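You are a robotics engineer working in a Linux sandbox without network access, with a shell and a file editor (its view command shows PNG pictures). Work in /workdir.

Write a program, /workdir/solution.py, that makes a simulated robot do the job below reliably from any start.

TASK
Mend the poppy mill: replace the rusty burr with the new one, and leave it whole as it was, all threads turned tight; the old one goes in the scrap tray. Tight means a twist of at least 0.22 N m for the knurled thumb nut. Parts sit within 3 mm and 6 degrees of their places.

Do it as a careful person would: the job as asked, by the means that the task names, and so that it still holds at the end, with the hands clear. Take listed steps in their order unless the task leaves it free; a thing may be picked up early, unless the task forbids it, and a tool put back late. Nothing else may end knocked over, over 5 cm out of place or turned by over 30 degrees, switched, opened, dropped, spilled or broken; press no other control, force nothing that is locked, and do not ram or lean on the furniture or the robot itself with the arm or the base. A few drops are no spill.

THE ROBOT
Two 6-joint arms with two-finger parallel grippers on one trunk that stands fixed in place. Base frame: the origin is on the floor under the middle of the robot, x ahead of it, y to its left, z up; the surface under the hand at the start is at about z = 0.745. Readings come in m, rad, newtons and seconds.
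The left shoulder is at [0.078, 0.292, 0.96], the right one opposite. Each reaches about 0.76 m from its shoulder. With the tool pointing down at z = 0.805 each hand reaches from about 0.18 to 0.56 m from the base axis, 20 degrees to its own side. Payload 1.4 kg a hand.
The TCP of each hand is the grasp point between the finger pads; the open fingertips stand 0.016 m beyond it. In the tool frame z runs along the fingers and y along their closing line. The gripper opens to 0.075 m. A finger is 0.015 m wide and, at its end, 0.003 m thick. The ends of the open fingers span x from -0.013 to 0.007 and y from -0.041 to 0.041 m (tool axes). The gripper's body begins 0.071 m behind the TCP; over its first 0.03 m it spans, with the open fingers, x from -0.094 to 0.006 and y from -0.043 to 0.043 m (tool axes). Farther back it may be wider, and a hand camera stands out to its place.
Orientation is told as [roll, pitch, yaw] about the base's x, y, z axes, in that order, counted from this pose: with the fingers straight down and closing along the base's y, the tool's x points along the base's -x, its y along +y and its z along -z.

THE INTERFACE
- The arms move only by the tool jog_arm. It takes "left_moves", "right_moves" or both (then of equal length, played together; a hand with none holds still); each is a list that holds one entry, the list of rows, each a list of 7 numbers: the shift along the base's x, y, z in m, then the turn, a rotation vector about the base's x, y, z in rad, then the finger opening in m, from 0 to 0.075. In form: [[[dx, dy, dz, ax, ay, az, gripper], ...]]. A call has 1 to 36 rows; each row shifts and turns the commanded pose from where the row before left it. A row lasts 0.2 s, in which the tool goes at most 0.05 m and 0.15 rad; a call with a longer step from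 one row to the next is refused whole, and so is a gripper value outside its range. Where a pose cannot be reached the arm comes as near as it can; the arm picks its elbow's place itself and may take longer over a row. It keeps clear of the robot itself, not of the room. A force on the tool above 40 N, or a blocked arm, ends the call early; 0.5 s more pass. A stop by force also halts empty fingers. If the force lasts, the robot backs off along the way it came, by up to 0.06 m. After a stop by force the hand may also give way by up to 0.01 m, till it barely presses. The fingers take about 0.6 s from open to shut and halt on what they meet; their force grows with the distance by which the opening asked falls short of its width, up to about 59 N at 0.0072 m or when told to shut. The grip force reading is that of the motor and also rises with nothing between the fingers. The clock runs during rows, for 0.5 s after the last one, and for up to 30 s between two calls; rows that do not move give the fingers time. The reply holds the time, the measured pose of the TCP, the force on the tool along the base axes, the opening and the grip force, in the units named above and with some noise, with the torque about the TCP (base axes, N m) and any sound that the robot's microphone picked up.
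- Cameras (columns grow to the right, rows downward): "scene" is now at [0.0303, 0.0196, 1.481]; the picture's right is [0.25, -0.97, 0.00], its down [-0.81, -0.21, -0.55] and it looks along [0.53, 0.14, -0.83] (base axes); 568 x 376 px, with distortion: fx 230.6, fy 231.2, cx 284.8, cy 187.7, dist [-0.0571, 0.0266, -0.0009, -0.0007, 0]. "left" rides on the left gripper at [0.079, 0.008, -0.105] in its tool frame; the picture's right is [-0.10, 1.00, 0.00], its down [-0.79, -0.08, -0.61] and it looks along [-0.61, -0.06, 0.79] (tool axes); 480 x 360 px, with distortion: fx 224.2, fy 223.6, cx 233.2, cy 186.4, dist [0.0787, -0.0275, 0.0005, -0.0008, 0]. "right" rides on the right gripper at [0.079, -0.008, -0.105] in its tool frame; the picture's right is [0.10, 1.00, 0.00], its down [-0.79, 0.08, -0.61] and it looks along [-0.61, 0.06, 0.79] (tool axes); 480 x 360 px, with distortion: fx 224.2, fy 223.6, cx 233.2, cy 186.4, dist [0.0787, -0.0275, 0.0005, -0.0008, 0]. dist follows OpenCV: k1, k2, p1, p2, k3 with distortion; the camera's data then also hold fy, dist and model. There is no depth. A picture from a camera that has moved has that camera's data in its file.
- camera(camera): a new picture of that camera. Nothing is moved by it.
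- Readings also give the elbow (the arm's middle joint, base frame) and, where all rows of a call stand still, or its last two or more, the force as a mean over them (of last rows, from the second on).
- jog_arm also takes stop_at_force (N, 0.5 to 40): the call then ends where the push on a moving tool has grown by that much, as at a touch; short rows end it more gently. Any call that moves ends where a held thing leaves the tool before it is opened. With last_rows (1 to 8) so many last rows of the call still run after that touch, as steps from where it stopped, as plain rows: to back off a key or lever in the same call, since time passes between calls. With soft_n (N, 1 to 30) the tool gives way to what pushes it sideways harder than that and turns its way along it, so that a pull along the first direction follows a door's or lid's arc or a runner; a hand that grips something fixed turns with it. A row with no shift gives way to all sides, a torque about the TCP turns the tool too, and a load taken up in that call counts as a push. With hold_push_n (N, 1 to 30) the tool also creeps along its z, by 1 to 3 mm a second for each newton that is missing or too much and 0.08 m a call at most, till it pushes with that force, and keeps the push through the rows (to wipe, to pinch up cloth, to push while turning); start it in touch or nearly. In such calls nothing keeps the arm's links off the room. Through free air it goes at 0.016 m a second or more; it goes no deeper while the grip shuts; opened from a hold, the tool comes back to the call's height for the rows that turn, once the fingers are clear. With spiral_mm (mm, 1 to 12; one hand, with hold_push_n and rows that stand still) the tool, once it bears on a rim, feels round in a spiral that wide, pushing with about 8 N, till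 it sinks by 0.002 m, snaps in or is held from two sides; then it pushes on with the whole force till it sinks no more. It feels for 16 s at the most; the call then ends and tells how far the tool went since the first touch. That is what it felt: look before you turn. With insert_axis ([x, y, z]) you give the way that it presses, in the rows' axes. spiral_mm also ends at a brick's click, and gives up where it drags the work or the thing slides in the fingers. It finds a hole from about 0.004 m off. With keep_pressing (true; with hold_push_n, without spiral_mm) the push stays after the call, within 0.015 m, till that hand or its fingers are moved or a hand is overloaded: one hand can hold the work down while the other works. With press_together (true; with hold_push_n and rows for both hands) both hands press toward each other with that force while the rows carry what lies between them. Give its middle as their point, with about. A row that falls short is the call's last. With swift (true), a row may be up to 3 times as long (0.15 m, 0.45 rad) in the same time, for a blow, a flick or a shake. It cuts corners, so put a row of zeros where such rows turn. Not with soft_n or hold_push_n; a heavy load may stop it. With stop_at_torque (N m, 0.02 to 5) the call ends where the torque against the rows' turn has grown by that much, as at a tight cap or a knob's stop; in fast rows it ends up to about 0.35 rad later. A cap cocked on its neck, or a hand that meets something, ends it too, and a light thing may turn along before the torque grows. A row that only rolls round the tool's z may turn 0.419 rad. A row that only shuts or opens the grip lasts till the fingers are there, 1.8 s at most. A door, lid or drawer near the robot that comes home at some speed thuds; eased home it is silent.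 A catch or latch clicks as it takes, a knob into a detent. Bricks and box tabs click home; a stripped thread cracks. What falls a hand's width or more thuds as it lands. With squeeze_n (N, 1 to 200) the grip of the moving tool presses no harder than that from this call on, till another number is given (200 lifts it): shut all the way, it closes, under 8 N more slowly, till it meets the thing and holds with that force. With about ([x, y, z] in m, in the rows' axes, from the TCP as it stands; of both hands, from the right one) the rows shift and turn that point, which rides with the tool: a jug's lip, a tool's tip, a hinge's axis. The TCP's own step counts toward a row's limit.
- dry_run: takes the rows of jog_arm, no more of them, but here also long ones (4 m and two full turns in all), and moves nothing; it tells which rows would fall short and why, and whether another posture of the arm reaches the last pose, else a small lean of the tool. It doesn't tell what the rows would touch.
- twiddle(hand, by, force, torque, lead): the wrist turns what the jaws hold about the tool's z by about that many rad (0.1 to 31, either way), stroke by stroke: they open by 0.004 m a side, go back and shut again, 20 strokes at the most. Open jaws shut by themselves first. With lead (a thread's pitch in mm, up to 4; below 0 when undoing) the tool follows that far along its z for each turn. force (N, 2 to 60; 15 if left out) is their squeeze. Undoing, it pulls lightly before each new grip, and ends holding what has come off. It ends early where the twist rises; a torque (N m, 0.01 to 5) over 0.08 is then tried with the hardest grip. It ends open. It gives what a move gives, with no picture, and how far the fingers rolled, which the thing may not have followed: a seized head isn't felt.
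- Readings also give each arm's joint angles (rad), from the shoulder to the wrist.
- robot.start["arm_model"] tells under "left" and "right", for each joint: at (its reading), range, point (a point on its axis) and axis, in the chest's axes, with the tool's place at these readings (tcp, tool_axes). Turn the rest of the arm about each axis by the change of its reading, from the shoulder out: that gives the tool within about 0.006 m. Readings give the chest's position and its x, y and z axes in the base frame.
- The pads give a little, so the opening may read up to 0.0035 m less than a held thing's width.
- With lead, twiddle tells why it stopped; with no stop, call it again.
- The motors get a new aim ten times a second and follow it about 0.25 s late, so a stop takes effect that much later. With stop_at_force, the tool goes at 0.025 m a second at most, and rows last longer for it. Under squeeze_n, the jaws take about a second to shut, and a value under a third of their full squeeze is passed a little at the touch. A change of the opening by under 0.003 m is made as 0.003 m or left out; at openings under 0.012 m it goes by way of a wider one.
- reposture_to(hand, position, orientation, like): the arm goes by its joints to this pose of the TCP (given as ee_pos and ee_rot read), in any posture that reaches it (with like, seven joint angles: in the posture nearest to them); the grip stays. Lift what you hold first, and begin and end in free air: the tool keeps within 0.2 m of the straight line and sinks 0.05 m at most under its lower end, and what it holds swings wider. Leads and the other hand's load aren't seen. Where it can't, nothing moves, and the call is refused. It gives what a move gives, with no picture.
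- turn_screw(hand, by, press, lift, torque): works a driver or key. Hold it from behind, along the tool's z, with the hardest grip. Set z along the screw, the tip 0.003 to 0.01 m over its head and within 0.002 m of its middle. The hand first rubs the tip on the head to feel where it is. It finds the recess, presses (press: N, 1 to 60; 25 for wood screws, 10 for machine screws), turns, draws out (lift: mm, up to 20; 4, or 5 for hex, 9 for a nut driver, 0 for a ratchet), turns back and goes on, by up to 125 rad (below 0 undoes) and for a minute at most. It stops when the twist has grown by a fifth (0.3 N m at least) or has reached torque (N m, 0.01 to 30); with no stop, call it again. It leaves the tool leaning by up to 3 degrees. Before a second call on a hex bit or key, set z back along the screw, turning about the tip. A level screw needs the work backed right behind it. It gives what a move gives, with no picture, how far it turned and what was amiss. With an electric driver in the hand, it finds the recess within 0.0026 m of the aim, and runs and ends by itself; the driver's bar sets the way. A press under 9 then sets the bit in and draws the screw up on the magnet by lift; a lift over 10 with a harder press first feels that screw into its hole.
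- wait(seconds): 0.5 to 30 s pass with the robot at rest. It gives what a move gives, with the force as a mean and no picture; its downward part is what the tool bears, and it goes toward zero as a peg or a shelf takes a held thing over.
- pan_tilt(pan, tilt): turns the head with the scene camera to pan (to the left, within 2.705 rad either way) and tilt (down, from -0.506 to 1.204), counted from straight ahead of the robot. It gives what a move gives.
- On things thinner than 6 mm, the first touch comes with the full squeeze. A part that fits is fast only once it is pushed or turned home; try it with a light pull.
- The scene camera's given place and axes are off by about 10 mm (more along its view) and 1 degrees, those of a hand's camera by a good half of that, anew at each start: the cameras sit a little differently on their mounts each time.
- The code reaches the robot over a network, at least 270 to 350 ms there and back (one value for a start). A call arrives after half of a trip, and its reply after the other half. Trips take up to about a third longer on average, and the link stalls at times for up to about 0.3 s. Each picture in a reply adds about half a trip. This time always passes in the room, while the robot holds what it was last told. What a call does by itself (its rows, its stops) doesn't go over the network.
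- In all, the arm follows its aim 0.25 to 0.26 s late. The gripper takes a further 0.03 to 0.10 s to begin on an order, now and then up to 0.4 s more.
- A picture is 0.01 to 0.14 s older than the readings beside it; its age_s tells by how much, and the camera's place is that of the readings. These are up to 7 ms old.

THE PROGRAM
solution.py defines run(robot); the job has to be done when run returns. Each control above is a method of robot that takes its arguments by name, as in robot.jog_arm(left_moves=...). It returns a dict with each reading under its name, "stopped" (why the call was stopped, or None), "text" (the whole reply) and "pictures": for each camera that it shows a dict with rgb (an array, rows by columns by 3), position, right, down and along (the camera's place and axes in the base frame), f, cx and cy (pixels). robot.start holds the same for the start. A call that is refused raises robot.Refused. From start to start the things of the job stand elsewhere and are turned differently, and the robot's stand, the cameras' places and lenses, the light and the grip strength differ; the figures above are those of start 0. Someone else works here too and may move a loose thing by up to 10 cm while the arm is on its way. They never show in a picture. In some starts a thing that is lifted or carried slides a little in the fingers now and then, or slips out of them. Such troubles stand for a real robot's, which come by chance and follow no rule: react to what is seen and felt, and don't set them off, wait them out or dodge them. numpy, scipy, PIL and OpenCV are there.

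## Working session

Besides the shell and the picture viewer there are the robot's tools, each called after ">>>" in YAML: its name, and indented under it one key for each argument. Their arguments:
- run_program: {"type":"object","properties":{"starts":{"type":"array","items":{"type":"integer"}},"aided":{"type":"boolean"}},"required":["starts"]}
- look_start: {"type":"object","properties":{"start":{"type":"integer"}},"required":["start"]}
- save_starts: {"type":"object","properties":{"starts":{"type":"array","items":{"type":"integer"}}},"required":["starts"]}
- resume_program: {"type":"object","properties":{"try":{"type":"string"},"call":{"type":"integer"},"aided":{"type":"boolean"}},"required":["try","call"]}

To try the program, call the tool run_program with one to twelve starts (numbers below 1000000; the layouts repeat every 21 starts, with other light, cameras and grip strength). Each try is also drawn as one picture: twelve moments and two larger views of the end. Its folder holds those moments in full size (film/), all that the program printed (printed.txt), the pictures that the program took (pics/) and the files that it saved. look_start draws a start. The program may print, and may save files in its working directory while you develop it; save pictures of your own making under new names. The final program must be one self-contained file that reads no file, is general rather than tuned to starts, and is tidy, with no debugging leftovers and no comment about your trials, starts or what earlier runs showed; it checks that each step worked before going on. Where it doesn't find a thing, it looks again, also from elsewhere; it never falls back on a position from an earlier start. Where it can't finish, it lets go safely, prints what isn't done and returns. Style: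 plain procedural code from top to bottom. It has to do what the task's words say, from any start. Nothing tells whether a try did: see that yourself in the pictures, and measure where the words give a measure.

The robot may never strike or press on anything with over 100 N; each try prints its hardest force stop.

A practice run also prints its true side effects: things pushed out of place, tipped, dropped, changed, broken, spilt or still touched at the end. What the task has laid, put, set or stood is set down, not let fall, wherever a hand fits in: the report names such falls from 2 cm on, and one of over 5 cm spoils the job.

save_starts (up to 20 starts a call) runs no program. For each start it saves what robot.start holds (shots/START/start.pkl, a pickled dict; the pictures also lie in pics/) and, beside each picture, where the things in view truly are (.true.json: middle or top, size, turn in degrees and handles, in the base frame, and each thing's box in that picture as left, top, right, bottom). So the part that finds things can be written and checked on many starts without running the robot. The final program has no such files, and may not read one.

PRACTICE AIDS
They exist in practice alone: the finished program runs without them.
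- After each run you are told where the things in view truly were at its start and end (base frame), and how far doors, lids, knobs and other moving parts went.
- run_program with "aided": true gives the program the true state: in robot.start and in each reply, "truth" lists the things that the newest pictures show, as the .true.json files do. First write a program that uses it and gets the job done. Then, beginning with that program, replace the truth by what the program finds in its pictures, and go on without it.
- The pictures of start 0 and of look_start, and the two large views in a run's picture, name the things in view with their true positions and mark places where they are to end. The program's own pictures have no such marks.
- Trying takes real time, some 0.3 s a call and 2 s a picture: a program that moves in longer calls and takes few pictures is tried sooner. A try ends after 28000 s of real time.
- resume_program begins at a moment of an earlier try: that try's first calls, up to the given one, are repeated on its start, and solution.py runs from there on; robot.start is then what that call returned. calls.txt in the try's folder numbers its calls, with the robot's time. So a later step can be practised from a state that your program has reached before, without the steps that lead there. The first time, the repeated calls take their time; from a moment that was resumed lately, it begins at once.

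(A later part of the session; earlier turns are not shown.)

```bash
cd /workdir && cat src/d_steps.py
```

```text
# ---------------------------------------------------------------- finding things

def find_from_head(things):
    for pan, tilt in ((0.1, 0.95), (0.45, 0.9), (-0.3, 0.9), (0.1, 0.75)):
        read(world.robot.pan_tilt(pan=pan, tilt=tilt))
        view = look_from_head()
        for thing in things:
            thing.p = np.array([0.45, 0.05, 0.006 if thing is world.new else 0.0])
            score, thing.p, thing.R = sweep(view, thing, (0.21, 0.48))
            if score > 0.55:
                things = [other for other in things if other is not thing]
        if not things:
            return
    raise Trouble("the " + " and the ".join(thing.name for thing in things) + " cannot be found")


def calibrate(arm, thing, height, angles):
    """Look at a thing from several sides (yaw, lean) to learn the arm's errors. Gives the views."""
    views, mounted = [], False
    for yaw, lean in angles * 2:
        gaze(arm, thing.p + 0.25 * height * UP, yaw * DEG * arm.side, lean * DEG, height + (0 if views else 0.035))
        mounted = mounted or calibrate_camera(arm)
        if mounted:
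            view = look(arm)
            views += [view] * sight(arm, view, thing)
        if len(views) == len(angles):
            return views
    raise Trouble(f"the {arm.name} camera does not make out the {thing.name}")


def find_crank(views):
    sightings = [(measure_yaw(view, world.hopper, np.pi), yaw_of(world.hopper.R)) for view in views]
    score, yaw = max(sightings)
    if not score:
        raise Trouble("the crank cannot be made out")
    world.crank_yaw, world.hopper.R = yaw, turn(yaw * UP)


def check_mill(arm):
    """A picture that shows the mill, taken from where the hand is if it can be."""
    view = look(arm)
    if arm.part:
        sight_held(arm, view)
    if not sight(arm, view, world.foot):
        raise Trouble("the mill is not seen where it stood")
    return view


def find_on_table(arm, thing):
    """Look for a thing from where the hand is, then from above and from other sides."""
    for yaw, lean, reach in ((None, None, 0.02), (0, 5, 0.12), (60, 0, 0.12), (-60, 0, 0.2)):
        if yaw is not None:
            gaze(arm, thing.p, yaw * DEG, lean * DEG, 0.16)
        view = look(arm)
        if sight(arm, view, thing, reach):
            return view
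    raise Trouble(f"the {thing.name} cannot be found")


# ---------------------------------------------------------------- taking and leaving parts

def grasp(arm, part):
    """Shut the fingers on a part, which settles between them. Tells whether they hold it."""
    set_fingers(arm, 0.0)
    if abs(arm.width - part.width) > 0.0045:
        set_fingers(arm, opening_for(part))
        return False
    closing, axis = arm.R[:, 1], part.R[:, 2]
    R = turn(np.cross(closing, axis) * (closing @ axis)) @ part.R
    middle = arm.R.T @ (part.p + part.grip * axis - arm.p) * [1, 0, 1]
    arm.hold_R = arm.R.T @ R
    arm.hold_p = middle - part.grip * arm.hold_R[:, 2]
    arm.part, arm.checked_at, part.place = part, None, "hand"
    set_joints(arm, arm.q)
    return True


def release(arm, place, p):
    part, arm.part, arm.load, arm.checked_at = arm.part, None, 0.0, None
    part.place, part.p, part.R, part.doubt = place, p, turn(yaw_of(part.R) * UP), 3 * MM
    set_fingers(arm, opening_for(part))


def held_pose(arm, place, yaw):
    """The hand's pose, at a given yaw, that has the held part upright at a place."""
    R = turn((yaw + yaw_of(arm.part.R) - yaw_of(arm.R)) * UP) @ arm.hold_R.T
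    return place - R @ arm.hold_p, R


def held_lean(arm):
    axis = arm.hold_R[:, 2]
    return np.arctan2(-axis[0], -axis[2])


def set_down(arm, place, yaw):
    """Lower the held part until it bears on what is under it, let go, and see that it lies there."""
    part = arm.part
    travel(arm, *held_pose(arm, place + 0.012 * UP, yaw))
    go(arm, *held_pose(arm, place - MM * UP, yaw), step=0.008, push=2.5)
    press(arm, 7)
    release(arm, "table", np.r_[part.p[:2], place[2]])
    go(arm, arm.p + (part.bands[-1, 3] - part.grip + 0.03) * UP, arm.R)
    find_on_table(arm, part)


def parking(arm, part, near):
    """Spots and yaws at which the held part can be set down."""
    for spot in free_spots(part, near):
        lean = held_lean(arm)
        choices = sideways(arm, spot, [lean])[:3] if lean < -12 * DEG else ahead(arm, spot, [lean])
        for yaw, _ in attitudes(arm, part, spot, choices):
            if not part.extras or norm(spot + 0.07 * heading(yaw + yaw_of(part.R) - yaw_of(arm.R)) - world.foot.p) > 0.2:
                yield spot, yaw


def pick_up(arm, part, choose):
    """Take a part from the table in an attitude that choose() gives for it as it lies.
    Tells whether there was such an attitude."""
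    arm.opening = opening_for(part)
    for _ in range(5):
        choice = next(choose(), None)
        if choice is None:
            return False
        aimed_at, aimed_yaw, R = part.p, yaw_of(part.R), attitude(*choice)
        travel(arm, part.p + (part.bands[-1, 3] + 0.03) * UP, R)
        hover = arm.p
        view = find_on_table(arm, part)
        if part in (world.new, world.runner, world.hopper):
            R_known = part.R
            measure_yaw(view, part, np.pi if part.extras else np.pi / 2)
            if part.extras and abs(wrap(yaw_of(part.R) - aimed_yaw)) < 7 * DEG:
                part.R = R_known
        if norm(part.p - aimed_at) > 0.015 or norm(arm.p - hover) > 0.01 or abs(wrap(yaw_of(part.R) - aimed_yaw)) > 6 * DEG:
            continue
        go_exactly(arm, part.p + part.grip * UP, R, 0.0015, step=0.02)
        if grasp(arm, part):
            go(arm, arm.p + 0.015 * UP, arm.R, step=0.01, free=False)
            return True
    raise Trouble(f"the {part.name} cannot be picked up")


# ---------------------------------------------------------------- taking the mill apart

def pull_off(part):
    """Lift the topmost part off the axle. Tells whether it came; if not, it is let go again."""
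    arm = world.left
    R = attitude(*mill_attitude(part))
    arm.opening = opening_for(part)
    for _ in range(3):
        travel(arm, world.foot.p + min(part.p[2] + part.grip + 0.03, AXLE_TOP + 0.012 + part.grip) * UP, R)
        view = check_mill(arm)
        if part is world.runner:
            follow_pins(view)
        if part is world.old:
            world.old.R = world.runner.R
            measure_yaw(view, part, np.pi / 2)
            world.foot.R = part.R
        go_exactly(arm, part.p + part.grip * UP, R, MM, step=0.015)
        if grasp(arm, part):
            break
    else:
        raise Trouble(f"the {part.name} cannot be gripped")
    world.stack.pop()
    yaw, start = yaw_of(arm.R), part.p[2]
    go(arm, *held_pose(arm, world.foot.p + (start + 0.008) * UP, yaw), step=0.004, push=-12 if part is world.cap else -4)
    if part is world.nut and part.p[2] < start + 0.005:
        release(arm, "mill", world.foot.p + start * UP)
        world.stack.append(part)
        return False
    for pull in (0, 3, 7):
        go(arm, *held_pose(arm, world.foot.p + (AXLE_TOP + 0.009) * UP, yaw), step=0.015, push=-pull, free=False)
        if part.p[2] > AXLE_TOP + 0.002:
            break
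    else:
        raise Trouble(f"the {part.name} does not come off")
    check_mill(arm)
    return True


def follow_pins(view):
    """The runner's pins tell more exactly than the loose crank how the hopper was turned."""
    world.runner.R = turn(world.hopper_yaw * UP)
    if measure_yaw(view, world.runner, 20 * DEG):
        world.hopper.R = turn(wrap(yaw_of(world.runner.R) - world.hopper_yaw) * UP) @ world.hopper.R
        world.hopper_yaw = yaw_of(world.runner.R)


def park(part, near):
    arm = world.left
    set_down(arm, *first(parking(arm, part, near), f"park the {part.name}"))


def nut_strokes():
    """The yaws between which the hand can swing round the nut, and the lean that this takes."""
    arm, p = world.left, world.foot.p + 0.146 * UP
    out = bearing(arm, p)
    options = ((out - span * DEG, out + span * DEG, lean * DEG) for span in (105, 90, 75, 60, 45) for lean in (0, 8, 14, 20, 26)
               if all(joints_for(arm, p, attitude(out + share * span * DEG, lean * DEG))[1] > 0.04 for share in (0, 1, -1, 0.5, -0.5)))
    return first(options, "turn the nut")


def swing(arm, p, yaw, lean, swing_step, **options):
    """Turn the hand about an upright axis through a point."""
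    out = bearing(arm, p)
    path = [arm.q]
    for share in np.linspace(0, 1, 13)[1:]:
        between = (1 - share) * (out + wrap(yaw_of(arm.R) - out)) + share * yaw
        path.append(joints_for(arm, p, attitude(between, lean), path[-1])[0])
    drive(arm, pace(arm, path, 0.06, swing_step), swift=True, **options)


def grip_nut(yaw, lean):
    """Swing the open hand to a yaw and shut it on the nut. The hand aims off by as much as it
    missed the nut before."""
    arm, nut = world.left, world.nut
    p = nut.p + NUT_GRIP * UP
    set_fingers(arm, 0.062)
    if abs(wrap(yaw - yaw_of(arm.R))) > 0.1:
        swing(arm, p + world.nut_aim, yaw, lean, 0.42, free=False)
        world.nut_aim = np.clip(world.nut_aim + 0.8 * (p - arm.p), -0.008, 0.008)
    if norm(p - arm.p) > 0.003:
        go_exactly(arm, p, attitude(yaw, lean), 0.002)
    set_fingers(arm, 0.0)
    if abs(arm.width - nut.width) > 0.004:
        raise Trouble("the nut is not between the fingers")


def reach_nut(yaw, lean):
    arm = world.left
    arm.opening = 0.062
    travel(arm, world.nut.p + 0.03 * UP, attitude(yaw, lean))
    check_mill(arm)
    go(arm, world.nut.p + NUT_GRIP * UP, attitude(yaw, lean), step=0.015)
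    world.nut_aim = np.zeros(3)


def unscrew(turns):
    arm, nut = world.left, world.nut
    low, high, lean = nut_strokes()
    reach_nut(low, lean)
    stroke = (high - low) / (2 * np.pi)
    for _ in range(int(np.ceil(turns / stroke))):
        grip_nut(low, lean)
        nut.p = np.r_[nut.p[:2], min(nut.p[2] + stroke * PITCH, nut.seat + FREE_TURNS * PITCH)]
        swing(arm, nut.p + NUT_GRIP * UP, high, lean, 0.3, free=False)
    set_fingers(arm, opening_for(nut))


def take_off(part):
    """Take the topmost part off the mill and leave it on the table."""
    if part.place == "mill":
        if part is world.nut:
            unscrew(FREE_TURNS + 0.3 - (part.p[2] - part.seat) / PITCH)
        if part is world.hopper:
            world.hopper_yaw = yaw_of(part.R)
        for _ in range(4):
            if pull_off(part):
                break
            unscrew(1.0)
        else:
            raise Trouble("the nut does not come off")
    if part.place == "hand" and part is world.old:
        set_down(world.left, *first(handover_spots(), "hand over the rusty burr"))
    if part.place == "hand":
        park(part, world.foot.p - 0.12 * heading(bearing(world.left, world.foot.p)))


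# ---------------------------------------------------------------- the rusty burr

def tray_attitude(leans, spare):
    """An attitude in which the right hand reaches over the scrap tray with a length to spare."""
    arm = world.right
    p = world.tray.p + 0.06 * UP + spare * heading(bearing(arm, world.tray.p))
    return first((choice for choice in ahead(arm, p, leans) if joints_for(arm, p, attitude(*choice))[1] > 0.03),
                 "reach the scrap tray")


def tray_lean():
    return tray_attitude(np.array([24, 30, 36, 42]) * DEG, 0.025)[1]


def handover_spots():
    """Spots, with the left hand's yaw, where that hand can leave the rusty burr and the right one can take it."""
    lean = tray_lean()
    for spot in free_spots(world.old, world.handover):
        if any(attitudes(world.right, world.old, spot, ahead(world.right, spot, [lean]))):
            for yaw, _ in attitudes(world.left, world.old, spot, sideways(world.left, spot, [-20 * DEG])):
                yield spot, yaw


def scrap_rusty_burr():
    arm, burr, tray = world.right, world.old, world.tray
    rest(world.left)
    if burr.place == "table":
        calibrate(arm, burr, 0.09, [(0, 10), (-30, 25)])
        gaze(arm, tray.p, 0, 20 * DEG, 0.12)
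        find_on_table(arm, tray)
        lean = tray_lean()
        if not pick_up(arm, burr, lambda: attitudes(arm, burr, burr.p, ahead(arm, burr.p, [lean]))):
            raise Trouble("the right hand cannot reach the rusty burr")
        sight_held(arm, look(arm))
    for _ in range(4):
        aimed_at, yaw = tray.p, tray_attitude([held_lean(arm)], 0.0)[0]
        travel(arm, *held_pose(arm, tray.p + 0.045 * UP, yaw))
        find_on_table(arm, tray)
        if norm(tray.p - aimed_at) < 0.015:
            break
    tray.place, burr.hue = "filled", np.float32([3, -2, 0])
    set_down(arm, tray.p + 0.004 * UP, yaw)
    if norm((burr.p - tray.p)[:2]) > 0.035:
        raise Trouble("the rusty burr is not in the scrap tray")
    tray.place, burr.place = "table", "tray"
    rest(arm)


# ---------------------------------------------------------------- building the mill up

def keyed_yaw(part):
    """The yaw that a part has to have on the mill, and the turn after which it looks the same."""
    if part is world.new:
        return yaw_of(world.foot.R), np.pi
    if part is world.runner:
        return world.crank_yaw, np.pi
    if part is world.hopper:
        return yaw_of(world.runner.R), 2 * np.pi
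    return None


def fetch(part, yaw, lean):
    """Pick a part up so that it suits the mill with the hand in the given attitude. Where it
    cannot be taken like that as it lies, first lay it somewhere better."""
    arm, key = world.left, keyed_yaw(part)

    def suitable():
        choices = sideways(arm, part.p, [lean])
        if key:
            choices = [(yaw + yaw_of(part.R) - key[0] + extra + slack * DEG, lean)
                       for slack in (0, 5, -5) for extra in np.arange(0, 6, key[1])]
            choices.sort(key=lambda choice: wrap(choice[0] - bearing(arm, part.p)) < 0)
        return attitudes(arm, part, part.p, choices if part.p[0] < 0.46 else [])

    def any_way():
        choices = ahead(arm, part.p, np.array([26, 32]) * DEG)
        if part.extras:
            choices = [(yaw_of(part.R) + side, tilt * DEG) for tilt in (0, 10, 20) for side in (0, np.pi)]
        return attitudes(arm, part, part.p, choices)

    def better_spots():
        for spot in free_spots(part, part.p):
            for next_yaw, _ in attitudes(arm, part, spot, sideways(arm, spot, [lean])[:2]):
                choices = ahead(arm, spot, [held_lean(arm)])
                if key:
                    lay = next_yaw - yaw + key[0] - yaw_of(part.R) + yaw_of(arm.R)
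                    choices = [(lay + extra, held_lean(arm)) for extra in np.arange(0, 6, key[1])]
                for lay_yaw, _ in attitudes(arm, part, spot, choices):
                    yield spot, lay_yaw

    for _ in range(3):
        if pick_up(arm, part, suitable):
            return
        if not pick_up(arm, part, any_way):
            break
        view = look(arm)
        if sight_held(arm, view) and part is world.new:
            measure_held_yaw(view)
        set_down(arm, *first(better_spots(), f"lay the {part.name} within reach"))
    raise Trouble(f"the {part.name} is out of reach")


def measure_held_yaw(view):
    arm = world.left
    if measure_yaw(view, arm.part, 15 * DEG):
        arm.hold_R = arm.R.T @ arm.part.R


def thread_on(part, yaw):
    """Get the held part over the tip of the axle: look at both, then feel round the best guess."""
    arm, foot = world.left, world.foot
    radius = part.bands[:, 2].max()
    offsets = [(radius + 0.014) * heading(yaw)] + [(radius + 0.025) * heading(yaw + side * np.pi / 2) for side in (1, -1)]
    poses = [held_pose(arm, foot.p + offset + (AXLE_TOP + 0.009) * UP, yaw) for offset in offsets + [np.zeros(3)]]
    travel(arm, *first((pose for pose in poses if joints_for(arm, *pose)[1] > 0.01), "reach the axle"))
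    view = check_mill(arm)
    if part is world.new:
        measure_yaw(masked(view, [part, altered(mill_shape(), bands=mill_shape().bands[-1:])]), foot, 15 * DEG)
    if part in (world.new, world.runner):
        measure_held_yaw(view)
    go(arm, *held_pose(arm, foot.p + (AXLE_TOP + 0.008) * UP, yaw), step=0.02)
    tries = [np.zeros(3)] * 2 + list(circle(6) * 1.6 * MM) + list(circle(10) * 3 * MM)
    for number, offset in enumerate(tries):
        go_exactly(arm, *held_pose(arm, foot.p + offset + (AXLE_TOP + 0.003) * UP, yaw), 0.5 * MM, step=0.01)
        if number == 0:
            check_mill(arm)
            nudge(arm, held_pose(arm, foot.p + (AXLE_TOP + 0.003) * UP, yaw)[0], 0.5 * MM)
        go(arm, arm.p - (part.p[2] - AXLE_TOP + 0.008) * UP, arm.R, step=0.004, push=3)
        if part is world.cap:
            press(arm, 16)
            drive(arm, [arm.q], push=0.5)
        if part.p[2] < AXLE_TOP - 0.007:
            return
        if number % 4 == 0:
            check_mill(arm)
        go(arm, arm.p + 0.005 * UP, arm.R, push=-2)
    raise Trouble(f"the {part.name} does not go onto the axle")


def lower(height, yaw):
    """Slide the held part down the axle, to about a height, till it bears on something."""
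    arm = world.left
    if arm.part.p[2] > height + 0.012:
        go(arm, *held_pose(arm, world.foot.p + (height + 0.008) * UP, yaw), step=0.015, free=False)
    go(arm, *held_pose(arm, world.foot.p + height * UP, yaw), step=0.004, push=3)
    press(arm, 8)
    return arm.part.p[2]


def slide_home(part, seat):
    """Slide the held part down to its seat. One with holes is first set on top of its pins, turned
    out of line, so that the drop onto them can be told from that height."""
    arm, key = world.left, keyed_yaw(part)
    yaw = yaw_of(arm.R) + (wrap(key[0] - yaw_of(part.R), key[1]) if key else 0)
    if part not in (world.new, world.hopper):
        if lower(seat, yaw) < seat + 0.003:
            return
        raise Trouble(f"the {part.name} does not go home")
    on_pins = lower(seat + PIN, yaw - 22 * DEG * np.sign(wrap(yaw - bearing(arm, arm.p))))
    for extra in np.array([0, 2.5, -2.5, 5, -5, 7.5, -7.5, 10, -10]) * DEG:
        go(arm, *held_pose(arm, world.foot.p + (on_pins + 0.005) * UP, yaw_of(arm.R)), step=0.005, push=-2)
        go(arm, *held_pose(arm, world.foot.p + (on_pins + 0.005) * UP, yaw + extra), free=False)
        if lower(on_pins - 0.004, yaw + extra) < on_pins - 0.6 * PIN:
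            return
    raise Trouble(f"the {part.name} does not drop onto its pins")


def put_on(part):
    arm = world.left
    seat = part.seat + (FREE_TURNS * PITCH if part is world.nut else 0)
    yaw, lean = mill_attitude(part)
    fetch(part, yaw, lean)
    thread_on(part, yaw)
    slide_home(part, seat)
    release(arm, "mill", world.foot.p + seat * UP)
    world.stack.append(part)
    go(arm, world.foot.p + min(seat + part.grip + 0.03, AXLE_TOP + 0.012 + part.grip) * UP, arm.R, step=0.02)
    view = check_mill(arm)
    if part is world.runner:
        part.R = turn(world.crank_yaw * UP)
        measure_yaw(view, part, 20 * DEG)


def twist(arm):
    """The clockwise torque on what the hand holds, from how far the wrist falls short of its aim."""
    return STIFFNESS[5] * (arm.side * (arm.q + arm.bias - arm.command)[5] - arm.friction[5])


def screw_down():
    arm, nut = world.left, world.nut
    low, high, lean = nut_strokes()
    reach_nut(high, lean)
    turns = 0.0
    while turns < FREE_TURNS + 3:
        grip_nut(high, lean)
        yaw, felt = high, 0.0
        while yaw > low + 0.01:
            safe = 2 * np.pi * (FREE_TURNS - 0.9 - turns)
            step = min(yaw - low, 0.25 if felt > 0.16 else max(safe, 0.8))
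            yaw, turns = yaw - step, turns + step / (2 * np.pi)
            nut.p = np.r_[nut.p[:2], max(nut.p[2] - PITCH * step / (2 * np.pi), nut.seat)]
            swing(arm, nut.p + NUT_GRIP * UP, yaw, lean, 0.3, free=False)
            if turns > FREE_TURNS - 1:
                send(arm, [arm.command])
            felt = twist(arm)
            if felt > TWIST and turns > FREE_TURNS - 1:
                nut.p = world.foot.p + nut.seat * UP
                set_fingers(arm, opening_for(nut))
                return
    raise Trouble("the nut does not get tight")


def finish():
    rest(world.left)


# ---------------------------------------------------------------- the job

def set_up(robot):
    world.robot = robot
    world.left, world.right = make_arm(robot.start, "left", 1), make_arm(robot.start, "right", -1)
    make_things()
    read(robot.start)
    for arm in (world.left, world.right):
        arm.command = arm.q
        p, R, _ = forward(arm, arm.q)
        view = make_view(robot.start["pictures"][arm.name])
        arm.camera_p, arm.camera_R = R.T @ (view.p - p) - GRIP_POINT, R.T @ view.R
        arm.stated_camera_R = arm.camera_R


def survey():
    rest(world.right)
    rest(world.left)
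    find_from_head([world.foot, world.new, world.tray])
    world.foot.R, world.new.doubt, world.tray.doubt = np.eye(3), 0.015, 0.015
    move_mill(world.foot.p)
    world.board = world.new.p
    find_crank(calibrate(world.left, world.foot, 0.195, [(0, 10), (-55, 12), (-105, -12), (50, 12), (105, -20)]))
    world.handover = np.array([0.3, -0.08, 0.0])
    world.handover = first(handover_spots(), "hand over the rusty burr")[0]


def plan():
    """The steps of the job, each with what it acts on and the words for it."""
    parts = [world.runner, world.hopper, world.collar, world.nut, world.cap]
    steps = [(survey, [], "finding the things")]
    steps += [(take_off, [part], f"taking off the {part.name}") for part in parts[::-1] + [world.old]]
    steps += [(scrap_rusty_burr, [], "putting the rusty burr in the scrap tray")]
    steps += [(put_on, [part], f"putting on the {part.name}") for part in [world.new] + parts]
    steps.insert(-1, (screw_down, [], "turning the nut tight"))
    return steps + [(finish, [], "checking the mill")]


def attempt(step, parts):
    step(*parts)


def run(robot):
    set_up(robot)
    for step, parts, _ in plan():
        attempt(step, parts)
```

```bash
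cd /workdir && cat dev.py hooks.py go.sh ed.py lay.py; ls; ls runs | tail -20; tail -30 runs/028_start0/log.txt | cut -c1-200
```

```text
"""development harness: builds sol.py, records, keeps checkpoints, replays and logs"""
import sys,os,pickle,importlib.util,traceback,time,glob
import numpy as np, cv2
from scipy.spatial.transform import Rotation as Rot
np.set_printoptions(precision=1,suppress=True,linewidth=220)
def source(): return ''.join(open(f).read() for f in sorted(glob.glob('/workdir/src/*.py')))
def load(text=None,path='/tmp/sol_%d.py'%os.getpid()):
    open(path,'w').write(text or source())
    spec=importlib.util.spec_from_file_location('sol',path); m=importlib.util.module_from_spec(spec); spec.loader.exec_module(m); return m
class End(BaseException): pass
class Refused(Exception): pass
def folder(run): return glob.glob(f'/workdir/runs/{run}*')[0]
def records(folder):
    out=[]
    with open(folder+'/rec.pkl','rb') as f:
        while True:
            try: out.append(pickle.load(f))
            except Exception: return out
def pack(r):
    r=dict(r); r['pictures']={k:{**p,'rgb':cv2.imencode('.png',p['rgb'],[cv2.IMWRITE_PNG_COMPRESSION,1])[1]} for k,p in r.get('pictures',{}).items()}; return r
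def unpack(r):
    r=dict(r); r['pictures']={k:{**p,'rgb':cv2.imdecode(p['rgb'],1)} for k,p in r.get('pictures',{}).items()}; return r
class Robot:
    """live, or replaying a record whose first entry is call n0"""
    def __init__(s,live=None,old=None,n0=0,save=None):
        s.live=live; s.old=old; s.n=s.n0=n0; s.f=open(save,'wb') if save else None
        s.Refused=live.Refused if live else Refused; s.truth={}; s.seen={}; s.t=0; s.last=None; s.log=print
        s.start=unpack(old[0][2]) if old else live.start; s.put('start',{'n0':n0},s.start)
    def put(s,k,kw,r):
        if s.f: pickle.dump((k,kw,pack(r)),s.f); s.f.flush()
        s.t=r.get('time_s',s.t); s.reply=r
        if 'left_width' in r: s.last=r
        if r.get('pictures'):
            s.seen={t['name']:t for t in r.get('truth',[]) if 'centre' in t}; s.truth.update(s.seen)
    def spy(s):
        if s.live and s.spying: r=s.live.camera(camera='scene'); s.n+=1; s.put('spy',{},r); return True
    spying=False
    def __getattr__(s,k):
        def call(**kw):
            if s.live: r=getattr(s.live,k)(**kw)
            else:
                while s.n+1-s.n0<len(s.old) and s.old[s.n+1-s.n0][0]=='spy': s.n+=1
                if s.n+1-s.n0>=len(s.old): raise End('end of record')
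                k0,kw0,r=s.old[s.n+1-s.n0]
                if k0!=k or any((h+'_moves' in kw)!=(h+'_moves' in kw0) for h in('left','right')): raise End(f'replay diverges at {s.n+1}: {k0} vs {k}')
                r=unpack(r)
            s.n+=1; s.put(k,kw,r)
            x=' | '.join(l for l in r.get('text','').split('\n') if l and not l.startswith(('time_s','left_','right_','chest','head pan','left j','right j','stops so')))
            if k=='jog_arm' and (r['stopped'] or x): s.log('  !!',x[:260])
            return r
        return call
def save_state(sol,r,index,path):
    w={k:v for k,v in vars(sol.world).items() if k!='robot'}; pickle.dump(dict(world=w,index=index,n=r.n,truth=r.truth),open(path,'wb'))
STATE=('p','R','place','left_at')
def load_state(sol,r,path):
    """the saved state, with the constants of the present code"""
    st=pickle.load(open(path,'rb')); W=sol.world; start=pickle.load(open('/workdir/shots/0/start.pkl','rb'))
    class R0: pass
    R0.start=start; sol.set_up(R0); fresh=dict(vars(W)); vars(W).update(st['world']); W.robot=r; r.truth={**st['truth'],**r.truth}
    for k,v in fresh.items():
        if hasattr(v,'bands'):
            old=getattr(W,k); vars(old).update({a:b for a,b in vars(v).items() if a not in STATE and (a in CONST or a not in vars(old))})
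        elif hasattr(v,'side'):
            old=getattr(W,k); vars(old).update({a:b for a,b in vars(v).items() if a not in vars(old) or a in('low','high')})
    if 'doubt' not in vars(pickle.load(open(path,'rb'))['world']['old']):
        for t in W.things:
            if t.place=='table' and t is not W.foot: t.doubt=.015 if t in(W.new,W.tray) else .003; t.p=np.r_[t.p[:2],.006*(t is W.new)]
    return st['index']
CONST=('bands','hue','seat','grip','width','bore','marks','power','weight','extras')
def play(sol,r,f,state=None,main=None,keep=True,until=None,draw=None,data=None,stop=None):
    import hooks
    first=load_state(sol,r,state) if state else 0
    hooks.install(sol,r,f,draw,stop,data); plan,attempt=sol.plan,sol.attempt; count=[first]
    def counted(step,parts):
        if keep: save_state(sol,r,count[0],f'state_{r.n}.pkl')
        if until is not None and count[0]>=until: raise End(f'before step {until}')
        r.log('=== step',count[0]); count[0]+=1; return attempt(step,parts)
    sol.attempt=counted; sol.plan=lambda:plan()[first:]
    if state: sol.set_up=lambda robot:None
    try: (main or (lambda sol,r:sol.run(r)))(sol,r)
    except End as e: print('End',e); print('End',e,file=f)
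    except Exception as e: traceback.print_exc(file=f,limit=-3); print('EXC',repr(e)[:200])
    f.flush()
def run(robot,resume=None,main=None,patch=None,spy=False,**options):
    text=source(); open('sol.py','w').write(text); sol=load(text); t=time.time()
    r=Robot(robot,None,resume[1] if resume else 0,'rec.pkl')
    r.spying=spy
    if patch: patch(sol,r)
    play(sol,r,open('log.txt','w'),resume and f'{folder(resume[0])}/state_{resume[1]}.pkl',main,**options)
    print('calls',r.n,'t',r.t,'real',round(time.time()-t))
import numpy as np, cv2, os, re
from dev import End
TRUE={'rusty burr':'rusty burr','new burr':'new burr','runner':'dark runner','hopper':'brass hopper','collar':'thrust collar','nut':'knurled thumb nut','cap':'axle cap','mill':'poppy mill foot','scrap tray':'scrap tray'}
HALF={'rusty burr':6,'new burr':6,'runner':10,'hopper':23.5,'collar':6,'nut':7,'cap':8,'mill':76,'scrap tray':11}
def install(sol,r,f,draw=None,stop=None,data=None):
    W=sol.world; depth=[0]
    def log(*a): print(re.sub(r'(?<=\[) +| +(?=\])','',re.sub(' +',' ',' '.join(map(str,[r.n,round(r.t),*a])))),file=f,flush=True)
    r.log=log; sol.log=log
    def name(x):
        if hasattr(x,'name'): return x.name
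        if isinstance(x,np.ndarray) and x.shape==(3,): return str((x*1000).round())
        if isinstance(x,(float,np.floating)): return '%.3f'%x
        return str(x) if isinstance(x,(int,str)) else ''
    def vs(thing):
        if thing is None or thing.p is None or W.foot.p is None: return ''
        c=(thing.p+thing.R[:,2]*HALF[thing.name]/1000-W.foot.p)*1000; s=f'{thing.name} {c} yaw={np.degrees(sol.yaw_of(thing.R)):.1f}'+(f' tilt={np.degrees(thing.R[:2,2])}' if thing.place=='hand' else '')
        t=r.seen.get(TRUE[thing.name]); m=r.truth.get('poppy mill foot')
        if t and m and r.reply.get('pictures'): s+=f" ERR={c-(np.array(t['centre'])-np.r_[m['centre'][:2],.745])*1000} true {t['yaw']:.0f},{t['tilt']}"
        return s
    def armst(a): return f'p={(a.p-(W.foot.p if W.foot.p is not None else 0))*1000} yaw={np.degrees(sol.yaw_of(a.R)):.0f} w={a.width*1000:.1f}'
    def wrap(n,after=None,enter=False):
        if not hasattr(sol,n): return
        fn=getattr(sol,n)
        def g(*a,**k):
            if enter: log('>',n,*[name(x) for x in a]); depth[0]+=1
            if stop and stop==(n,*[name(x) for x in a][:len(stop)-1]): raise End('stop at %s'%(stop,))
            try: out=fn(*a,**k)
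            except Exception as e:
                if enter: log('EXC',repr(e))
                raise
            finally: depth[0]-=enter
            if after: after(out,*a,**k)
            return out
        setattr(sol,n,g)
    last={}
    def on_refine(out,view,edges_at,doubt,change,windows): last.update(view=view,edges=edges_at(out[0]),out=out,doubt=doubt)
    def pic(tag,extra=None):
        if draw and 'view' in last:
            v,e=last['view'],last['edges']; im=v.rgb[:,:,::-1].copy(); im[v.mask>0]=im[v.mask>0]*.8+[40,0,0]
            im=cv2.resize(np.clip(im,0,255).astype(np.uint8),None,fx=3,fy=3,interpolation=cv2.INTER_CUBIC)
            uv=e.uv if extra is None else extra
            for u,w in uv:
                if abs(u)<2000 and abs(w)<2000: cv2.circle(im,(int((u+.5)*24-4),int((w+.5)*24-4)),8,(0,255,255) if extra is None else (255,0,255),-1,cv2.LINE_AA,3)
            c=np.clip((np.percentile(uv,5,0)+np.percentile(uv,95,0))*1.5,0,[1440,1080]) if len(uv) else [720,540]; h=int(np.clip(np.ptp(uv,axis=0).max()*1.5+40,120,540)) if len(uv) else 540
            if im.shape[1]==1440:
                x0=int(np.clip(c[0]-h,0,1440-2*h)); y0=int(np.clip(c[1]-h,0,1080-2*h)); im=cv2.resize(cv2.rotate(im[y0:y0+2*h,x0:x0+2*h],cv2.ROTATE_180),(480,480),interpolation=cv2.INTER_AREA if h>240 else cv2.INTER_CUBIC)
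            cv2.imwrite(f'{draw}/{r.n:03d}_{tag}.png',im)
    def res():
        if 'out' not in last: return ''
        c,d,s=last['out']; return f"share={s:.2f} n={len(last['edges'].uv)} d={c[:3]*1000}{np.degrees(c[3:])}"
    def keep(kind,thing,view,arm=None):
        if data is not None and 'view' in last: data.append(dict(kind=kind,n=r.n,view=last['view'],thing=sol.SimpleNamespace(**vars(thing)),mill=W.foot.p,truth=dict(r.seen),arm=arm and sol.SimpleNamespace(**vars(arm)),out=last['out'],doubt=last['doubt']))
    def on_sight(out,arm,view,thing,reach=0):
        mill=thing is W.foot
        log('mill' if mill else 'table',out,res(),last.get('sweep',''),'|',vs(arm.part if mill else thing)); pic('mill' if mill else 'table')
        if out: keep('mill' if mill else 'table',sol.mill_shape() if mill else thing,view,arm)
        last.clear()
    def on_held(out,arm,view):
        log('held',out,res(),'hold',arm.hold_p*1000,'lean %.1f'%np.degrees(sol.held_lean(arm))); pic('held')
        if out: keep('held',arm.part,view,arm)
        last.clear()
    def on_table(out,view,thing,*a):
        log('table',out,res(),last.get('sweep',''),vs(thing)); pic('table')
        if out: keep('table',thing,view)
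        last.clear()
    def on_yaw(out,view,thing,span):
        log('yaw',out,vs(thing)); last.update(view=view,edges=None); pic('yaw_'+thing.name[:3],sol.pixels(view,thing.p+thing.marks[0]@thing.R.T)); last.clear()
    def on_sweep(out,view,thing,reach):
        last['sweep']='sweep=%.2f'%out[0]
        if view.mask.shape[1]!=480:
            t=r.truth.get(TRUE[thing.name]); log('head',thing.name,'%.2f'%out[0],out[1]*1000,t and (out[1][:2]-t['centre'][:2])*1000)
    def on_cam(out,arm): log('camera',out,res(),arm.camera_p*1000); pic('fingers'); last.clear()
    wrap('refine',on_refine); wrap('sweep',on_sweep); wrap('sight',on_sight); wrap('sight_held',on_held); wrap('sight_on_table',on_table); wrap('measure_yaw',on_yaw); wrap('calibrate_camera',on_cam)
    def on_drive(out,arm,path,push=0,**k):
        p=sol.true_pose(arm,path[-1])[0]; log('drive'+(f' push {push}' if push else ''),armst(arm),'miss',(arm.p-p)*1000,'' if not arm.part else f'z={arm.part.p[2]*1000:.1f}',f'F={r.last[arm.name+"_wrist_force"][2]}' if push else '')
    wrap('drive',on_drive); wrap('nudge',lambda o,arm,p,*a,**k:log('nudge miss',(arm.p-p)*1000)); wrap('set_fingers',lambda o,arm,g:log('fingers',g,armst(arm)))
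    def on_press(out,arm,push):
        if r.spy(): log('spy',vs(arm.part),'mill yaw',r.truth['poppy mill foot']['yaw'])
    wrap('press',on_press)
    wrap('twist',lambda o,arm:log('twist %.2f'%o,'Tz',r.last['left_ft_torque'][2]))
    for n in('survey','calibrate','pull_off','park','set_down','unscrew','scrap_rusty_burr','pick_up','put_on','fetch','thread_on','slide_home','screw_down','find_on_table','find_from_head','recover','finish','take_off','find_mill','find_lost'): wrap(n,enter=True)
#!/bin/bash
# go.sh 'arguments of dev.run'
printf "import sys\nsys.path.insert(0,'/workdir')\nimport dev\n$2\ndef run(robot):\n    dev.run(robot,$1)\n" > /workdir/solution.py
import glob
def rep(old,new,count=1):
    hits=[f for f in sorted(glob.glob('/workdir/src/*.py')) if old in open(f).read()]
    n=sum(open(f).read().count(old) for f in hits)
    assert n==count or (count==0 and n),(n,old[:70])
    for f in hits:
        s=open(f).read().replace(old,new); open(f,'w').write(s)
def func(name,new):
    import re
    for f in sorted(glob.glob('/workdir/src/*.py')):
        s=open(f).read(); m=re.search(r'^def '+name+r'\(.*?(?=^\S|\Z)',s.replace('\n','\n'),re.S|re.M)
        if m:
            a=m.start(); m2=re.search(r'^\S',s[a+1:],re.M); k=s.index('\n',a); m2=re.search(r'^\S',s[k:],re.M); b=k+m2.start() if m2 else len(s)
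            open(f,'w').write(s[:a]+(new.strip('\n')+('\n\n\n' if m2 else '\n') if new.strip() else '')+s[b:]); return
    raise KeyError(name)
import json,glob,pickle,numpy as np
LAY={}
for s in range(20):
    T={}
    for f in glob.glob(f'/workdir/shots/{s}/pics/*.true.json'):
        for t in json.load(open(f))['things']: T[t['name']]=t
    LAY[s]=T
if __name__=='__main__':
    for s,T in LAY.items():
        st=pickle.load(open(f'shots/{s}/start.pkl','rb'))
        g=lambda n:(np.round(np.array(T[n]['centre'][:2])*1000).astype(int).tolist(),int(T[n]['yaw'])) if n in T else None
        d=None
        if 'spares board' in T and 'new burr' in T:
            a=np.radians(T['spares board']['yaw']); v=np.array(T['new burr']['centre'][:2])-T['spares board']['centre'][:2]; d=np.round([1000*(v@[np.cos(a),np.sin(a)]),1000*(v@[-np.sin(a),np.cos(a)])]).tolist()
        print(s,g('poppy mill foot'),g('new burr'),d,T.get('spares board',{}).get('size'),g('scrap tray'),np.round(st['left_ee_pos'],2),np.round(st['right_ee_pos'],2),np.round(st['chest position'],3))
    print({n for T in LAY.values() for n in T})
__pycache__
cal1.pkl
cal1.py
cal2.py
collect.py
d
dev.py
ed.py
fdata.pkl
fing.pkl
fingerba.py
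fingerba2.py
fits
go.sh
hooks.py
kin0.py
lay.py
lib0.py
map0.py
millba.py
mont.py
mot.py
pics
plt0.py
refit.py
replay.py
runs
shapeba.py
shots
solution.py
src
start0
tab.py
v
vis0.py
012_start0
013_start0
014_start0
015_start0
016_start0
017_start0
018_start0
019_start0
020_start0
021_start0
022_start0
023_start0
023_start12
024_start0
024_start12
024_start2
025_start0
026_start0
027_start0
028_start0
331 560 drive push -2 p=[3.7 -1.2 171.] yaw=75 w=51.0 miss [0.4 -0.7 2.2] z=158.8 F=-5.3
332 561 drive p=[-2. 0.3 167.6] yaw=75 w=51.0 miss [-1.1 -0.6 0.4] z=155.4 
337 566 nudge miss [-0.3 0.1 -0.2]
338 568 drive push 3 p=[-1. 1.2 154.1] yaw=75 w=51.0 miss [-0.4 0.6 -4.] z=141.9 F=0.5
338 568 > slide_home runner 0.054
339 571 drive p=[-1.8 -0.1 73.5] yaw=63 w=51.0 miss [-0.8 -0.1 1.1] z=61.3 
340 573 drive push 3 p=[-0.1 -0.2 68.5] yaw=63 w=51.0 miss [-0.8 0.6 0.6] z=56.4 F=3.4
341 574 drive push 8 p=[-0.1 0.7 68.1] yaw=63 w=51.0 miss [0. 0.9 -0.4] z=55.9 F=4.9
342 574 spy runner [0.1 1.1 65.9] yaw=-82.1 tilt=[-0.1 -0.2] ERR=[-0.9 1.1 0.9] true -82,3 mill yaw -83.0
343 576 fingers 0.075 p=[0.6 2.8 67.2] yaw=63 w=75.0
344 578 drive p=[-0.8 1.2 94.3] yaw=63 w=75.0 miss [-0.8 1.2 -2.2] 
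345 578 mill True share=0.90 n=183 d=[-1. -1.6 0.7][-0.1 -0.1 -0.] sweep=0.91 | 
345 578 yaw 0.7405830174684525 runner [0. 0. 64.] yaw=-81.5 ERR=[-1. 1. -0.] true -82,0
345 578 === step 10
345 578 > put_on hopper
345 578 > fetch hopper -1.422 0.000
345 578 > pick_up left hopper 
345 578 > pick_up left hopper 
345 578 EXC Trouble('the hopper is out of reach')
345 578 EXC Trouble('the hopper is out of reach')
Traceback (most recent call last):
  File "/tmp/sol_4127.py", line 1339, in put_on
    fetch(part, yaw, lean)
    ~~~~~^^^^^^^^^^^^^^^^^
  File "/workdir/hooks.py", line 27, in g
    try: out=fn(*a,**k)
             ~~^^^^^^^^
  File "/tmp/sol_4127.py", line 1267, in fetch
    raise Trouble(f"the {part.name} is out of reach")
sol.Trouble: the hopper is out of reach
```

```bash
cd /workdir && python lay.py; cat > /tmp/a.py <<'E'
import sys; sys.path.insert(0,'/workdir')
import dev,numpy as np,pickle
sol=dev.load()
class R: truth={}; n=0
r=R(); dev.load_state(sol,r,'/workdir/runs/028_start0/state_345.pkl'); W=sol.world
for t in W.things: print(t.name,t.place,(t.p*1000).round(),np.degrees(sol.yaw_of(t.R)).round())
arm=W.left; part=W.hopper
print(np.degrees(sol.mill_attitude(part)), np.degrees(sol.bearing(arm,part.p)))
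for yaw in (30,210):
  for lean in (0,10,20,-10):
    R=sol.attitude(np.radians(yaw),np.radians(lean)); p=part.p+part.grip*sol.UP
    hand=np.r_[sol.BODY,sol.both_fingers(sol.subdivide(np.r_[sol.FINGER,sol.FINGER_ROOT],3)[0],.075)]
    pts=p+hand@R.T
    print(yaw,lean,pts[:,0].min(),sol.clearance(pts,sol.obstacles([part])),sol.joints_for(arm,p,R),sol.joints_for(arm,np.r_[p[:2],.121],R))
E
python /tmp/a.py
```

```text
0 ([441, 165], -83) ([528, 369], -105) [0.0, 0.0] [0.11, 0.11, 0.01] ([543, -88], -113) [0.28 0.18 1.02] [ 0.4  -0.3   0.88] [0.   0.   0.96]
1 ([456, 171], -109) ([500, 398], -30) [-23.0, -23.0] [0.11, 0.11, 0.01] ([504, -92], -102) [0.32 0.23 1.02] [ 0.4  -0.3   0.88] [-0.    0.    0.96]
2 ([309, 133], -77) ([524, 298], -91) [0.0, 0.0] [0.11, 0.11, 0.01] ([498, -144], -95) [0.27 0.19 1.02] [ 0.4  -0.3   0.88] [ 0.   -0.    0.96]
3 ([486, 230], -114) ([553, 460], 147) [-24.0, 19.0] [0.11, 0.11, 0.01] ([496, -53], -81) [0.3  0.25 1.02] [ 0.4  -0.3   0.88] [-0.   -0.    0.96]
4 ([456, 70], -70) ([541, 294], -143) [6.0, 21.0] [0.11, 0.11, 0.01] ([506, -124], -77) [0.25 0.47 1.02] [ 0.26 -0.09  1.02] [ 0.   -0.    0.96]
5 ([504, 134], -103) ([534, 310], -107) [0.0, 0.0] [0.11, 0.11, 0.01] ([536, -87], -65) [0.29 0.17 1.02] [ 0.27 -0.07  1.02] [-0.    0.    0.96]
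6 ([473, 162], -121) ([507, 335], 135) None None ([501, -65], -74) [0.22 0.51 1.02] [ 0.26 -0.06  1.02] [-0.    0.    0.96]
7 ([380, 61], -102) ([552, 265], 34) [-4.0, 24.0] [0.11, 0.11, 0.01] ([545, -127], -98) [0.29 0.17 1.02] [ 0.26 -0.09  1.02] [-0.   -0.    0.96]
8 ([450, 21], -88) ([527, 227], -109) [0.0, 0.0] [0.11, 0.11, 0.01] ([526, -201], -115) [0.27 0.45 1.02] [ 0.3  -0.15  1.02] [ 0.   -0.    0.96]
9 ([469, 48], -73) ([520, 298], -109) [0.0, 0.0] [0.11, 0.11, 0.01] ([564, -206], -71) [0.26 0.46 1.02] [ 0.3  -0.16  1.02] [-0.   -0.    0.96]
10 ([479, 128], -87) ([593, 325], -95) None None None [0.24 0.49 1.02] [ 0.26 -0.09  1.02] [0.   0.   0.96]
11 ([453, 112], -26) ([549, 317], -103) [0.0, 0.0] [0.11, 0.11, 0.01] ([582, -133], -67) [0.27 0.2  1.02] [ 0.26 -0.1   1.02] [-0.    0.    0.96]
12 ([440, -34], -52) ([540, 156], -119) [24.0, 17.0] [0.11, 0.11, 0.01] ([558, -236], -73) [0.27 0.07 1.02] [ 0.31 -0.24  1.02] [0.   0.   0.96]
13 ([439, 184], -108) ([601, 443], -92) [0.0, 0.0] [0.11, 0.11, 0.01] ([605, -48], -88) [0.3  0.3  1.02] [ 0.4  -0.3   0.88] [ 0.   -0.    0.96]
14 ([490, 184], -61) ([492, 394], -36) [-7.0, -25.0] [0.11, 0.11, 0.01] ([543, -52], -106) [0.32 0.28 1.02] [ 0.27 -0.06  1.02] [-0.    0.    0.96]
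15 ([470, 65], -33) ([503, 317], 102) [21.0, -21.0] [0.11, 0.11, 0.01] ([544, -132], -89) [0.25 0.47 1.02] [ 0.26 -0.09  1.02] [-0.   -0.    0.96]
16 ([453, 112], -82) ([519, 317], 3) [12.0, 4.0] [0.11, 0.11, 0.01] ([500, -57], -77) [0.28 0.19 1.02] [ 0.4  -0.3   0.88] [-0.    0.    0.96]
17 ([522, 173], -101) ([563, 379], -42) [-4.0, -13.0] [0.11, 0.11, 0.01] ([564, -51], -115) [0.29 0.27 1.02] [ 0.4  -0.3   0.88] [ 0.   -0.    0.96]
18 ([442, 155], -100) ([526, 353], -96) [-23.0, 1.0] [0.11, 0.11, 0.01] ([510, -9], -84) [0.3  0.26 1.02] [ 0.4  -0.3   0.88] [-0.   -0.    0.96]
19 ([466, 150], -126) None None [0.11, 0.11, 0.01] ([533, -72], -78) [0.27 0.2  1.02] [ 0.4  -0.3   0.88] [0.   0.   0.96]
{'scrap', 'new burr', 'blue shorts', 'serviette', 'thrust collar', 'brass hopper', 'rusty burr', 'dark runner', 'scrap tray', 'poppy mill foot', 'knurled thumb nut', 'axle cap', 'spares board', 'mill crank'}
mill table [457. 155.   0.] -83.0
scrap tray table [ 565. -108.    0.] 156.0
new burr mill [457. 155.  42.] 97.0
rusty burr tray [ 568. -107.    4.] -142.0
runner mill [457. 155.  54.] -81.0
hopper table [279. 297.   0.] 29.0
collar table [279. 219.   0.] -0.0
nut table [358. 258.   0.] 12.0
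cap table [336. 197.   0.] 0.0
[-81.5   0. ] -0.6703438015135125
30 0 0.17520503188984282 0.028418765392036204 (array([-0.1,  0.2,  2.5,  0.4,  1.6,  0.4]), np.float64(0.021318844573831264)) (array([-0.1, -0. ,  2.3,  0.9,  1.6,  0.4]), np.float64(0.2047089318432711))
30 10 0.1555196239151094 0.028852421383997583 (array([-0. ,  0. ,  2.6,  0.3,  1.7,  0.5]), np.float64(-0.13098359919172076)) (array([-0. , -0.2,  2.4,  0.7,  1.7,  0.5]), np.float64(0.07990809822689426))
30 20 0.1391689764414462 0.028045316374272728 (array([ 0. , -0.1,  2.8,  0.1,  1.8,  0.6]), np.float64(-0.27839491866520305)) (array([ 0. , -0.4,  2.5,  0.6,  1.8,  0.6]), np.float64(-0.04323365015829639))
30 -10 0.1901078825466095 0.02771980015725164 (array([-0.1,  0.4,  2.3,  0.6,  1.5,  0.4]), np.float64(0.17677257678504876)) (array([-0.1,  0.1,  2.2,  1. ,  1.5,  0.4]), np.float64(0.32950733838368285))
210 0 0.15516913350498057 0.026900000000000004 (array([ 0.1, -0.1,  2.8,  0.4,  1.6, -2.5]), np.float64(-0.40369662511207904)) (array([ 0.1, -0.4,  2.6,  0.9,  1.6, -2.5]), np.float64(-0.4036965139618909))
210 10 0.16641014707808885 0.028389364543689986 (array([ 0. ,  0. ,  2.7,  0.6,  1.5, -2.6]), np.float64(-0.5123570470787855)) (array([ 0. , -0.2,  2.4,  1. ,  1.5, -2.6]), np.float64(-0.5123636996020129))
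210 20 0.17994098250840462 0.029059686186193933 (array([-0.1,  0.2,  2.5,  0.7,  1.4, -2.7]), np.float64(-0.6070266966478788)) (array([-0.1, -0.1,  2.3,  1.2,  1.4, -2.7]), np.float64(-0.6070149335759654))
210 -10 0.1465594942982714 0.024181993077171778 (array([ 0.3, -0.2,  2.9,  0.2,  1.7, -2.3]), np.float64(-0.436317803342416)) (array([ 0.3, -0.5,  2.7,  0.8,  1.7, -2.3]), np.float64(-0.27856538032859435))
```

```bash
cd /workdir && sed -n '/> thread_on runner/,/> slide_home runner/p' runs/028_start0/log.txt | cut -c1-190; cat map0.py | head -40
```

```text
288 506 > thread_on runner 1.308
289 509 drive p=[10.7 40. 176.5] yaw=74 w=51.0 miss [0.2 1. 4.1] z=165.1 
290 509 held True share=0.88 n=65 d=[0. 0.4 -0.2][1.3 -0.4 0.] hold [-4.9 0.1 10.6] lean -21.5
290 509 mill True share=0.97 n=190 d=[-2. 1.9 -2.2][0.2 0.4 -0.1] sweep=0.91 | runner [12.2 39.1 176.8] yaw=-74.1 tilt=[-1.9 -1.4] ERR=[-0.8 0.1 0.8] true -71,1
290 509 yaw 0.8290184438228607 runner [12.2 39.1 176.8] yaw=-70.6 tilt=[-1.9 -1.4] ERR=[-0.8 0.1 0.8] true -71,1
291 512 drive p=[1.3 -0.3 174.5] yaw=75 w=51.0 miss [1.4 0.4 2.8] z=162.8 
292 514 drive p=[2.2 -0.5 169.5] yaw=75 w=51.0 miss [2.3 0.2 2.8] z=157.8 
297 519 nudge miss [0.1 -0.2 -0.4]
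298 519 held True share=0.90 n=63 d=[0.1 0. -0.4][1. -0.3 -0.] hold [-5.1 -0. 11.] lean -22.6
298 519 mill True share=1.00 n=79 d=[-1.5 -1.9 -0.6][0.2 -0.1 0.2] sweep=0.90 | runner [2.4 2.1 164.2] yaw=-70.2 tilt=[0.5 -0.1] ERR=[0.4 1.1 2.2] true -70,2
304 526 nudge miss [0.3 0.3 1.1]
305 528 drive push 3 p=[3.2 -1.9 166.3] yaw=75 w=51.0 miss [2.4 -1.2 8.3] z=154.2 F=7.2
306 528 held True share=0.89 n=62 d=[-0. 0. -0.1][0.1 -0.1 0.] hold [-5.2 0. 11.] lean -22.8
306 528 mill True share=1.00 n=55 d=[2.5 -1.1 0.3][-0.1 -0.4 0.] sweep=0.91 | runner [2.2 -1.5 163.9] yaw=-69.6 tilt=[0.6 2.1] ERR=[0.2 0.5 1.9] true -69,5
307 530 drive push -2 p=[3. -1.7 172.2] yaw=76 w=51.0 miss [1.5 -0.1 3.] z=160.0 F=-5.2
308 531 drive p=[1.4 -2.7 169.5] yaw=75 w=51.0 miss [1.5 -2.2 2.4] z=157.4 
314 538 nudge miss [-0.1 0.1 1.3]
315 540 drive push 3 p=[2.4 -2.1 166.1] yaw=75 w=51.0 miss [1.9 -1.3 7.9] z=153.9 F=6.3
316 541 drive push -2 p=[3.1 -2.2 173.5] yaw=75 w=51.0 miss [1.4 -0.5 4.3] z=161.3 F=-5.2
317 542 drive p=[3.8 -0.6 169.9] yaw=75 w=51.0 miss [2.3 -0.1 2.8] z=157.8 
322 547 nudge miss [0.5 0.1 0.5]
323 549 drive push 3 p=[5.4 -2.3 165.9] yaw=75 w=51.0 miss [2.8 -1.5 7.8] z=153.7 F=6.5
324 551 drive push -2 p=[6.3 -1.8 172.3] yaw=75 w=51.0 miss [1.6 0.2 3.4] z=160.1 F=-5.0
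325 552 drive p=[2.1 0. 167.] yaw=75 w=51.0 miss [1.4 -0.9 -0.1] z=154.9 
329 556 nudge miss [0.1 -0.2 -0.3]
330 558 drive push 3 p=[4. -0.9 165.8] yaw=75 w=51.0 miss [2.6 -1.2 7.7] z=153.6 F=6.3
331 560 drive push -2 p=[3.7 -1.2 171.] yaw=75 w=51.0 miss [0.4 -0.7 2.2] z=158.8 F=-5.3
332 561 drive p=[-2. 0.3 167.6] yaw=75 w=51.0 miss [-1.1 -0.6 0.4] z=155.4 
337 566 nudge miss [-0.3 0.1 -0.2]
338 568 drive push 3 p=[-1. 1.2 154.1] yaw=75 w=51.0 miss [-0.4 0.6 -4.] z=141.9 F=0.5
338 568 > slide_home runner 0.054
import numpy as np,re,pickle
def main(sol,r):
    sol.set_up(r); W=sol.world; a=W.left; sol.rest(W.right); sol.travel(a,np.array([.36,.2,.1]),sol.attitude(0,0)); out=[]; first=True
    for y in(-.16,-.05,.05,.15,.25,.35,.45):
      for yaw,lean in((95,-22),(-95,-22),(0,0),(60,0),(-60,0),(100,0),(-100,0),(0,26),(-70,26),(70,26)):
        p,R,_=sol.forward(a,a.command); rows=[]; xs=np.arange(.36,.175,-.01)
        for x in xs:
            t=np.array([x,y,.02]); Rn=sol.attitude(sol.bearing(a,t)+np.radians(yaw),np.radians(lean))
            rows.append([*(t-p).tolist(),*sol.turn_of(Rn@R.T).tolist(),.075]); p,R=t,Rn
        try: text=r.dry_run(left_moves=[rows])['text']
        except Exception as e: text='refused '+str(e)
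        out.append((y,yaw,lean,text))
    pickle.dump(out,open('map.pkl','wb'))
```

```bash
cd /workdir && cat > x_spiral.py <<'E'
import numpy as np
def main(sol,r):
    W=sol.world; a=W.left; part=W.runner; UP=sol.UP; MM=.001; foot=W.foot; log=r.log
    yaw,lean=sol.mill_attitude(part); sol.fetch(part,yaw,lean)
    pose=lambda off,h:sol.held_pose(a,foot.p+off+(sol.AXLE_TOP+h)*UP,yaw)
    sol.travel(a,*pose(.041*sol.heading(yaw),.009)); sol.check_mill(a)
    for off,wide,push in (((0,0),5,6),((2.5,0),5,6),((0,-2.5),5,6),((-2.5,0),5,3),((0,2.5),5,3),((3,3),7,3)):
        off=np.r_[off,0]*MM
        sol.go(a,*pose(off,.008),step=.02); sol.go_exactly(a,*pose(off,.002),1*MM,step=.01); sol.check_mill(a)
        q0=a.q.copy(); t=r.t
        rep=r.jog_arm(left_moves=[[[0,0,0,0,0,0,0.0]]*3],hold_push_n=push,spiral_mm=wide,insert_axis=[0,0,-1]); sol.read(rep)
        log('SPIRAL',off*1000,wide,push,'dt',r.t-t,'part',(part.p-foot.p)*1000,'stopped',rep['stopped'],rep['left_wrist_force']); log(rep['text'][:600].replace('\n',' | '))
        sol.check_mill(a)
        p=a.p.copy(); sol.find_aim(a,r.last); sol.read(r.last); a.command=a.q
        log('after find_aim',(a.p-p)*1000, r.reply['text'][:200].replace('\n',' | '))
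        for pull in (0,3,7):
            sol.go(a,*pose(np.zeros(3),.009),step=.015,push=-pull,free=False)
            if part.p[2]>sol.AXLE_TOP+.002: break
        log('mill',r.truth['poppy mill foot'])
E
./go.sh "resume=('028_start0',282),main=x_spiral.main" "import x_spiral"
```

```text
(no output)
```

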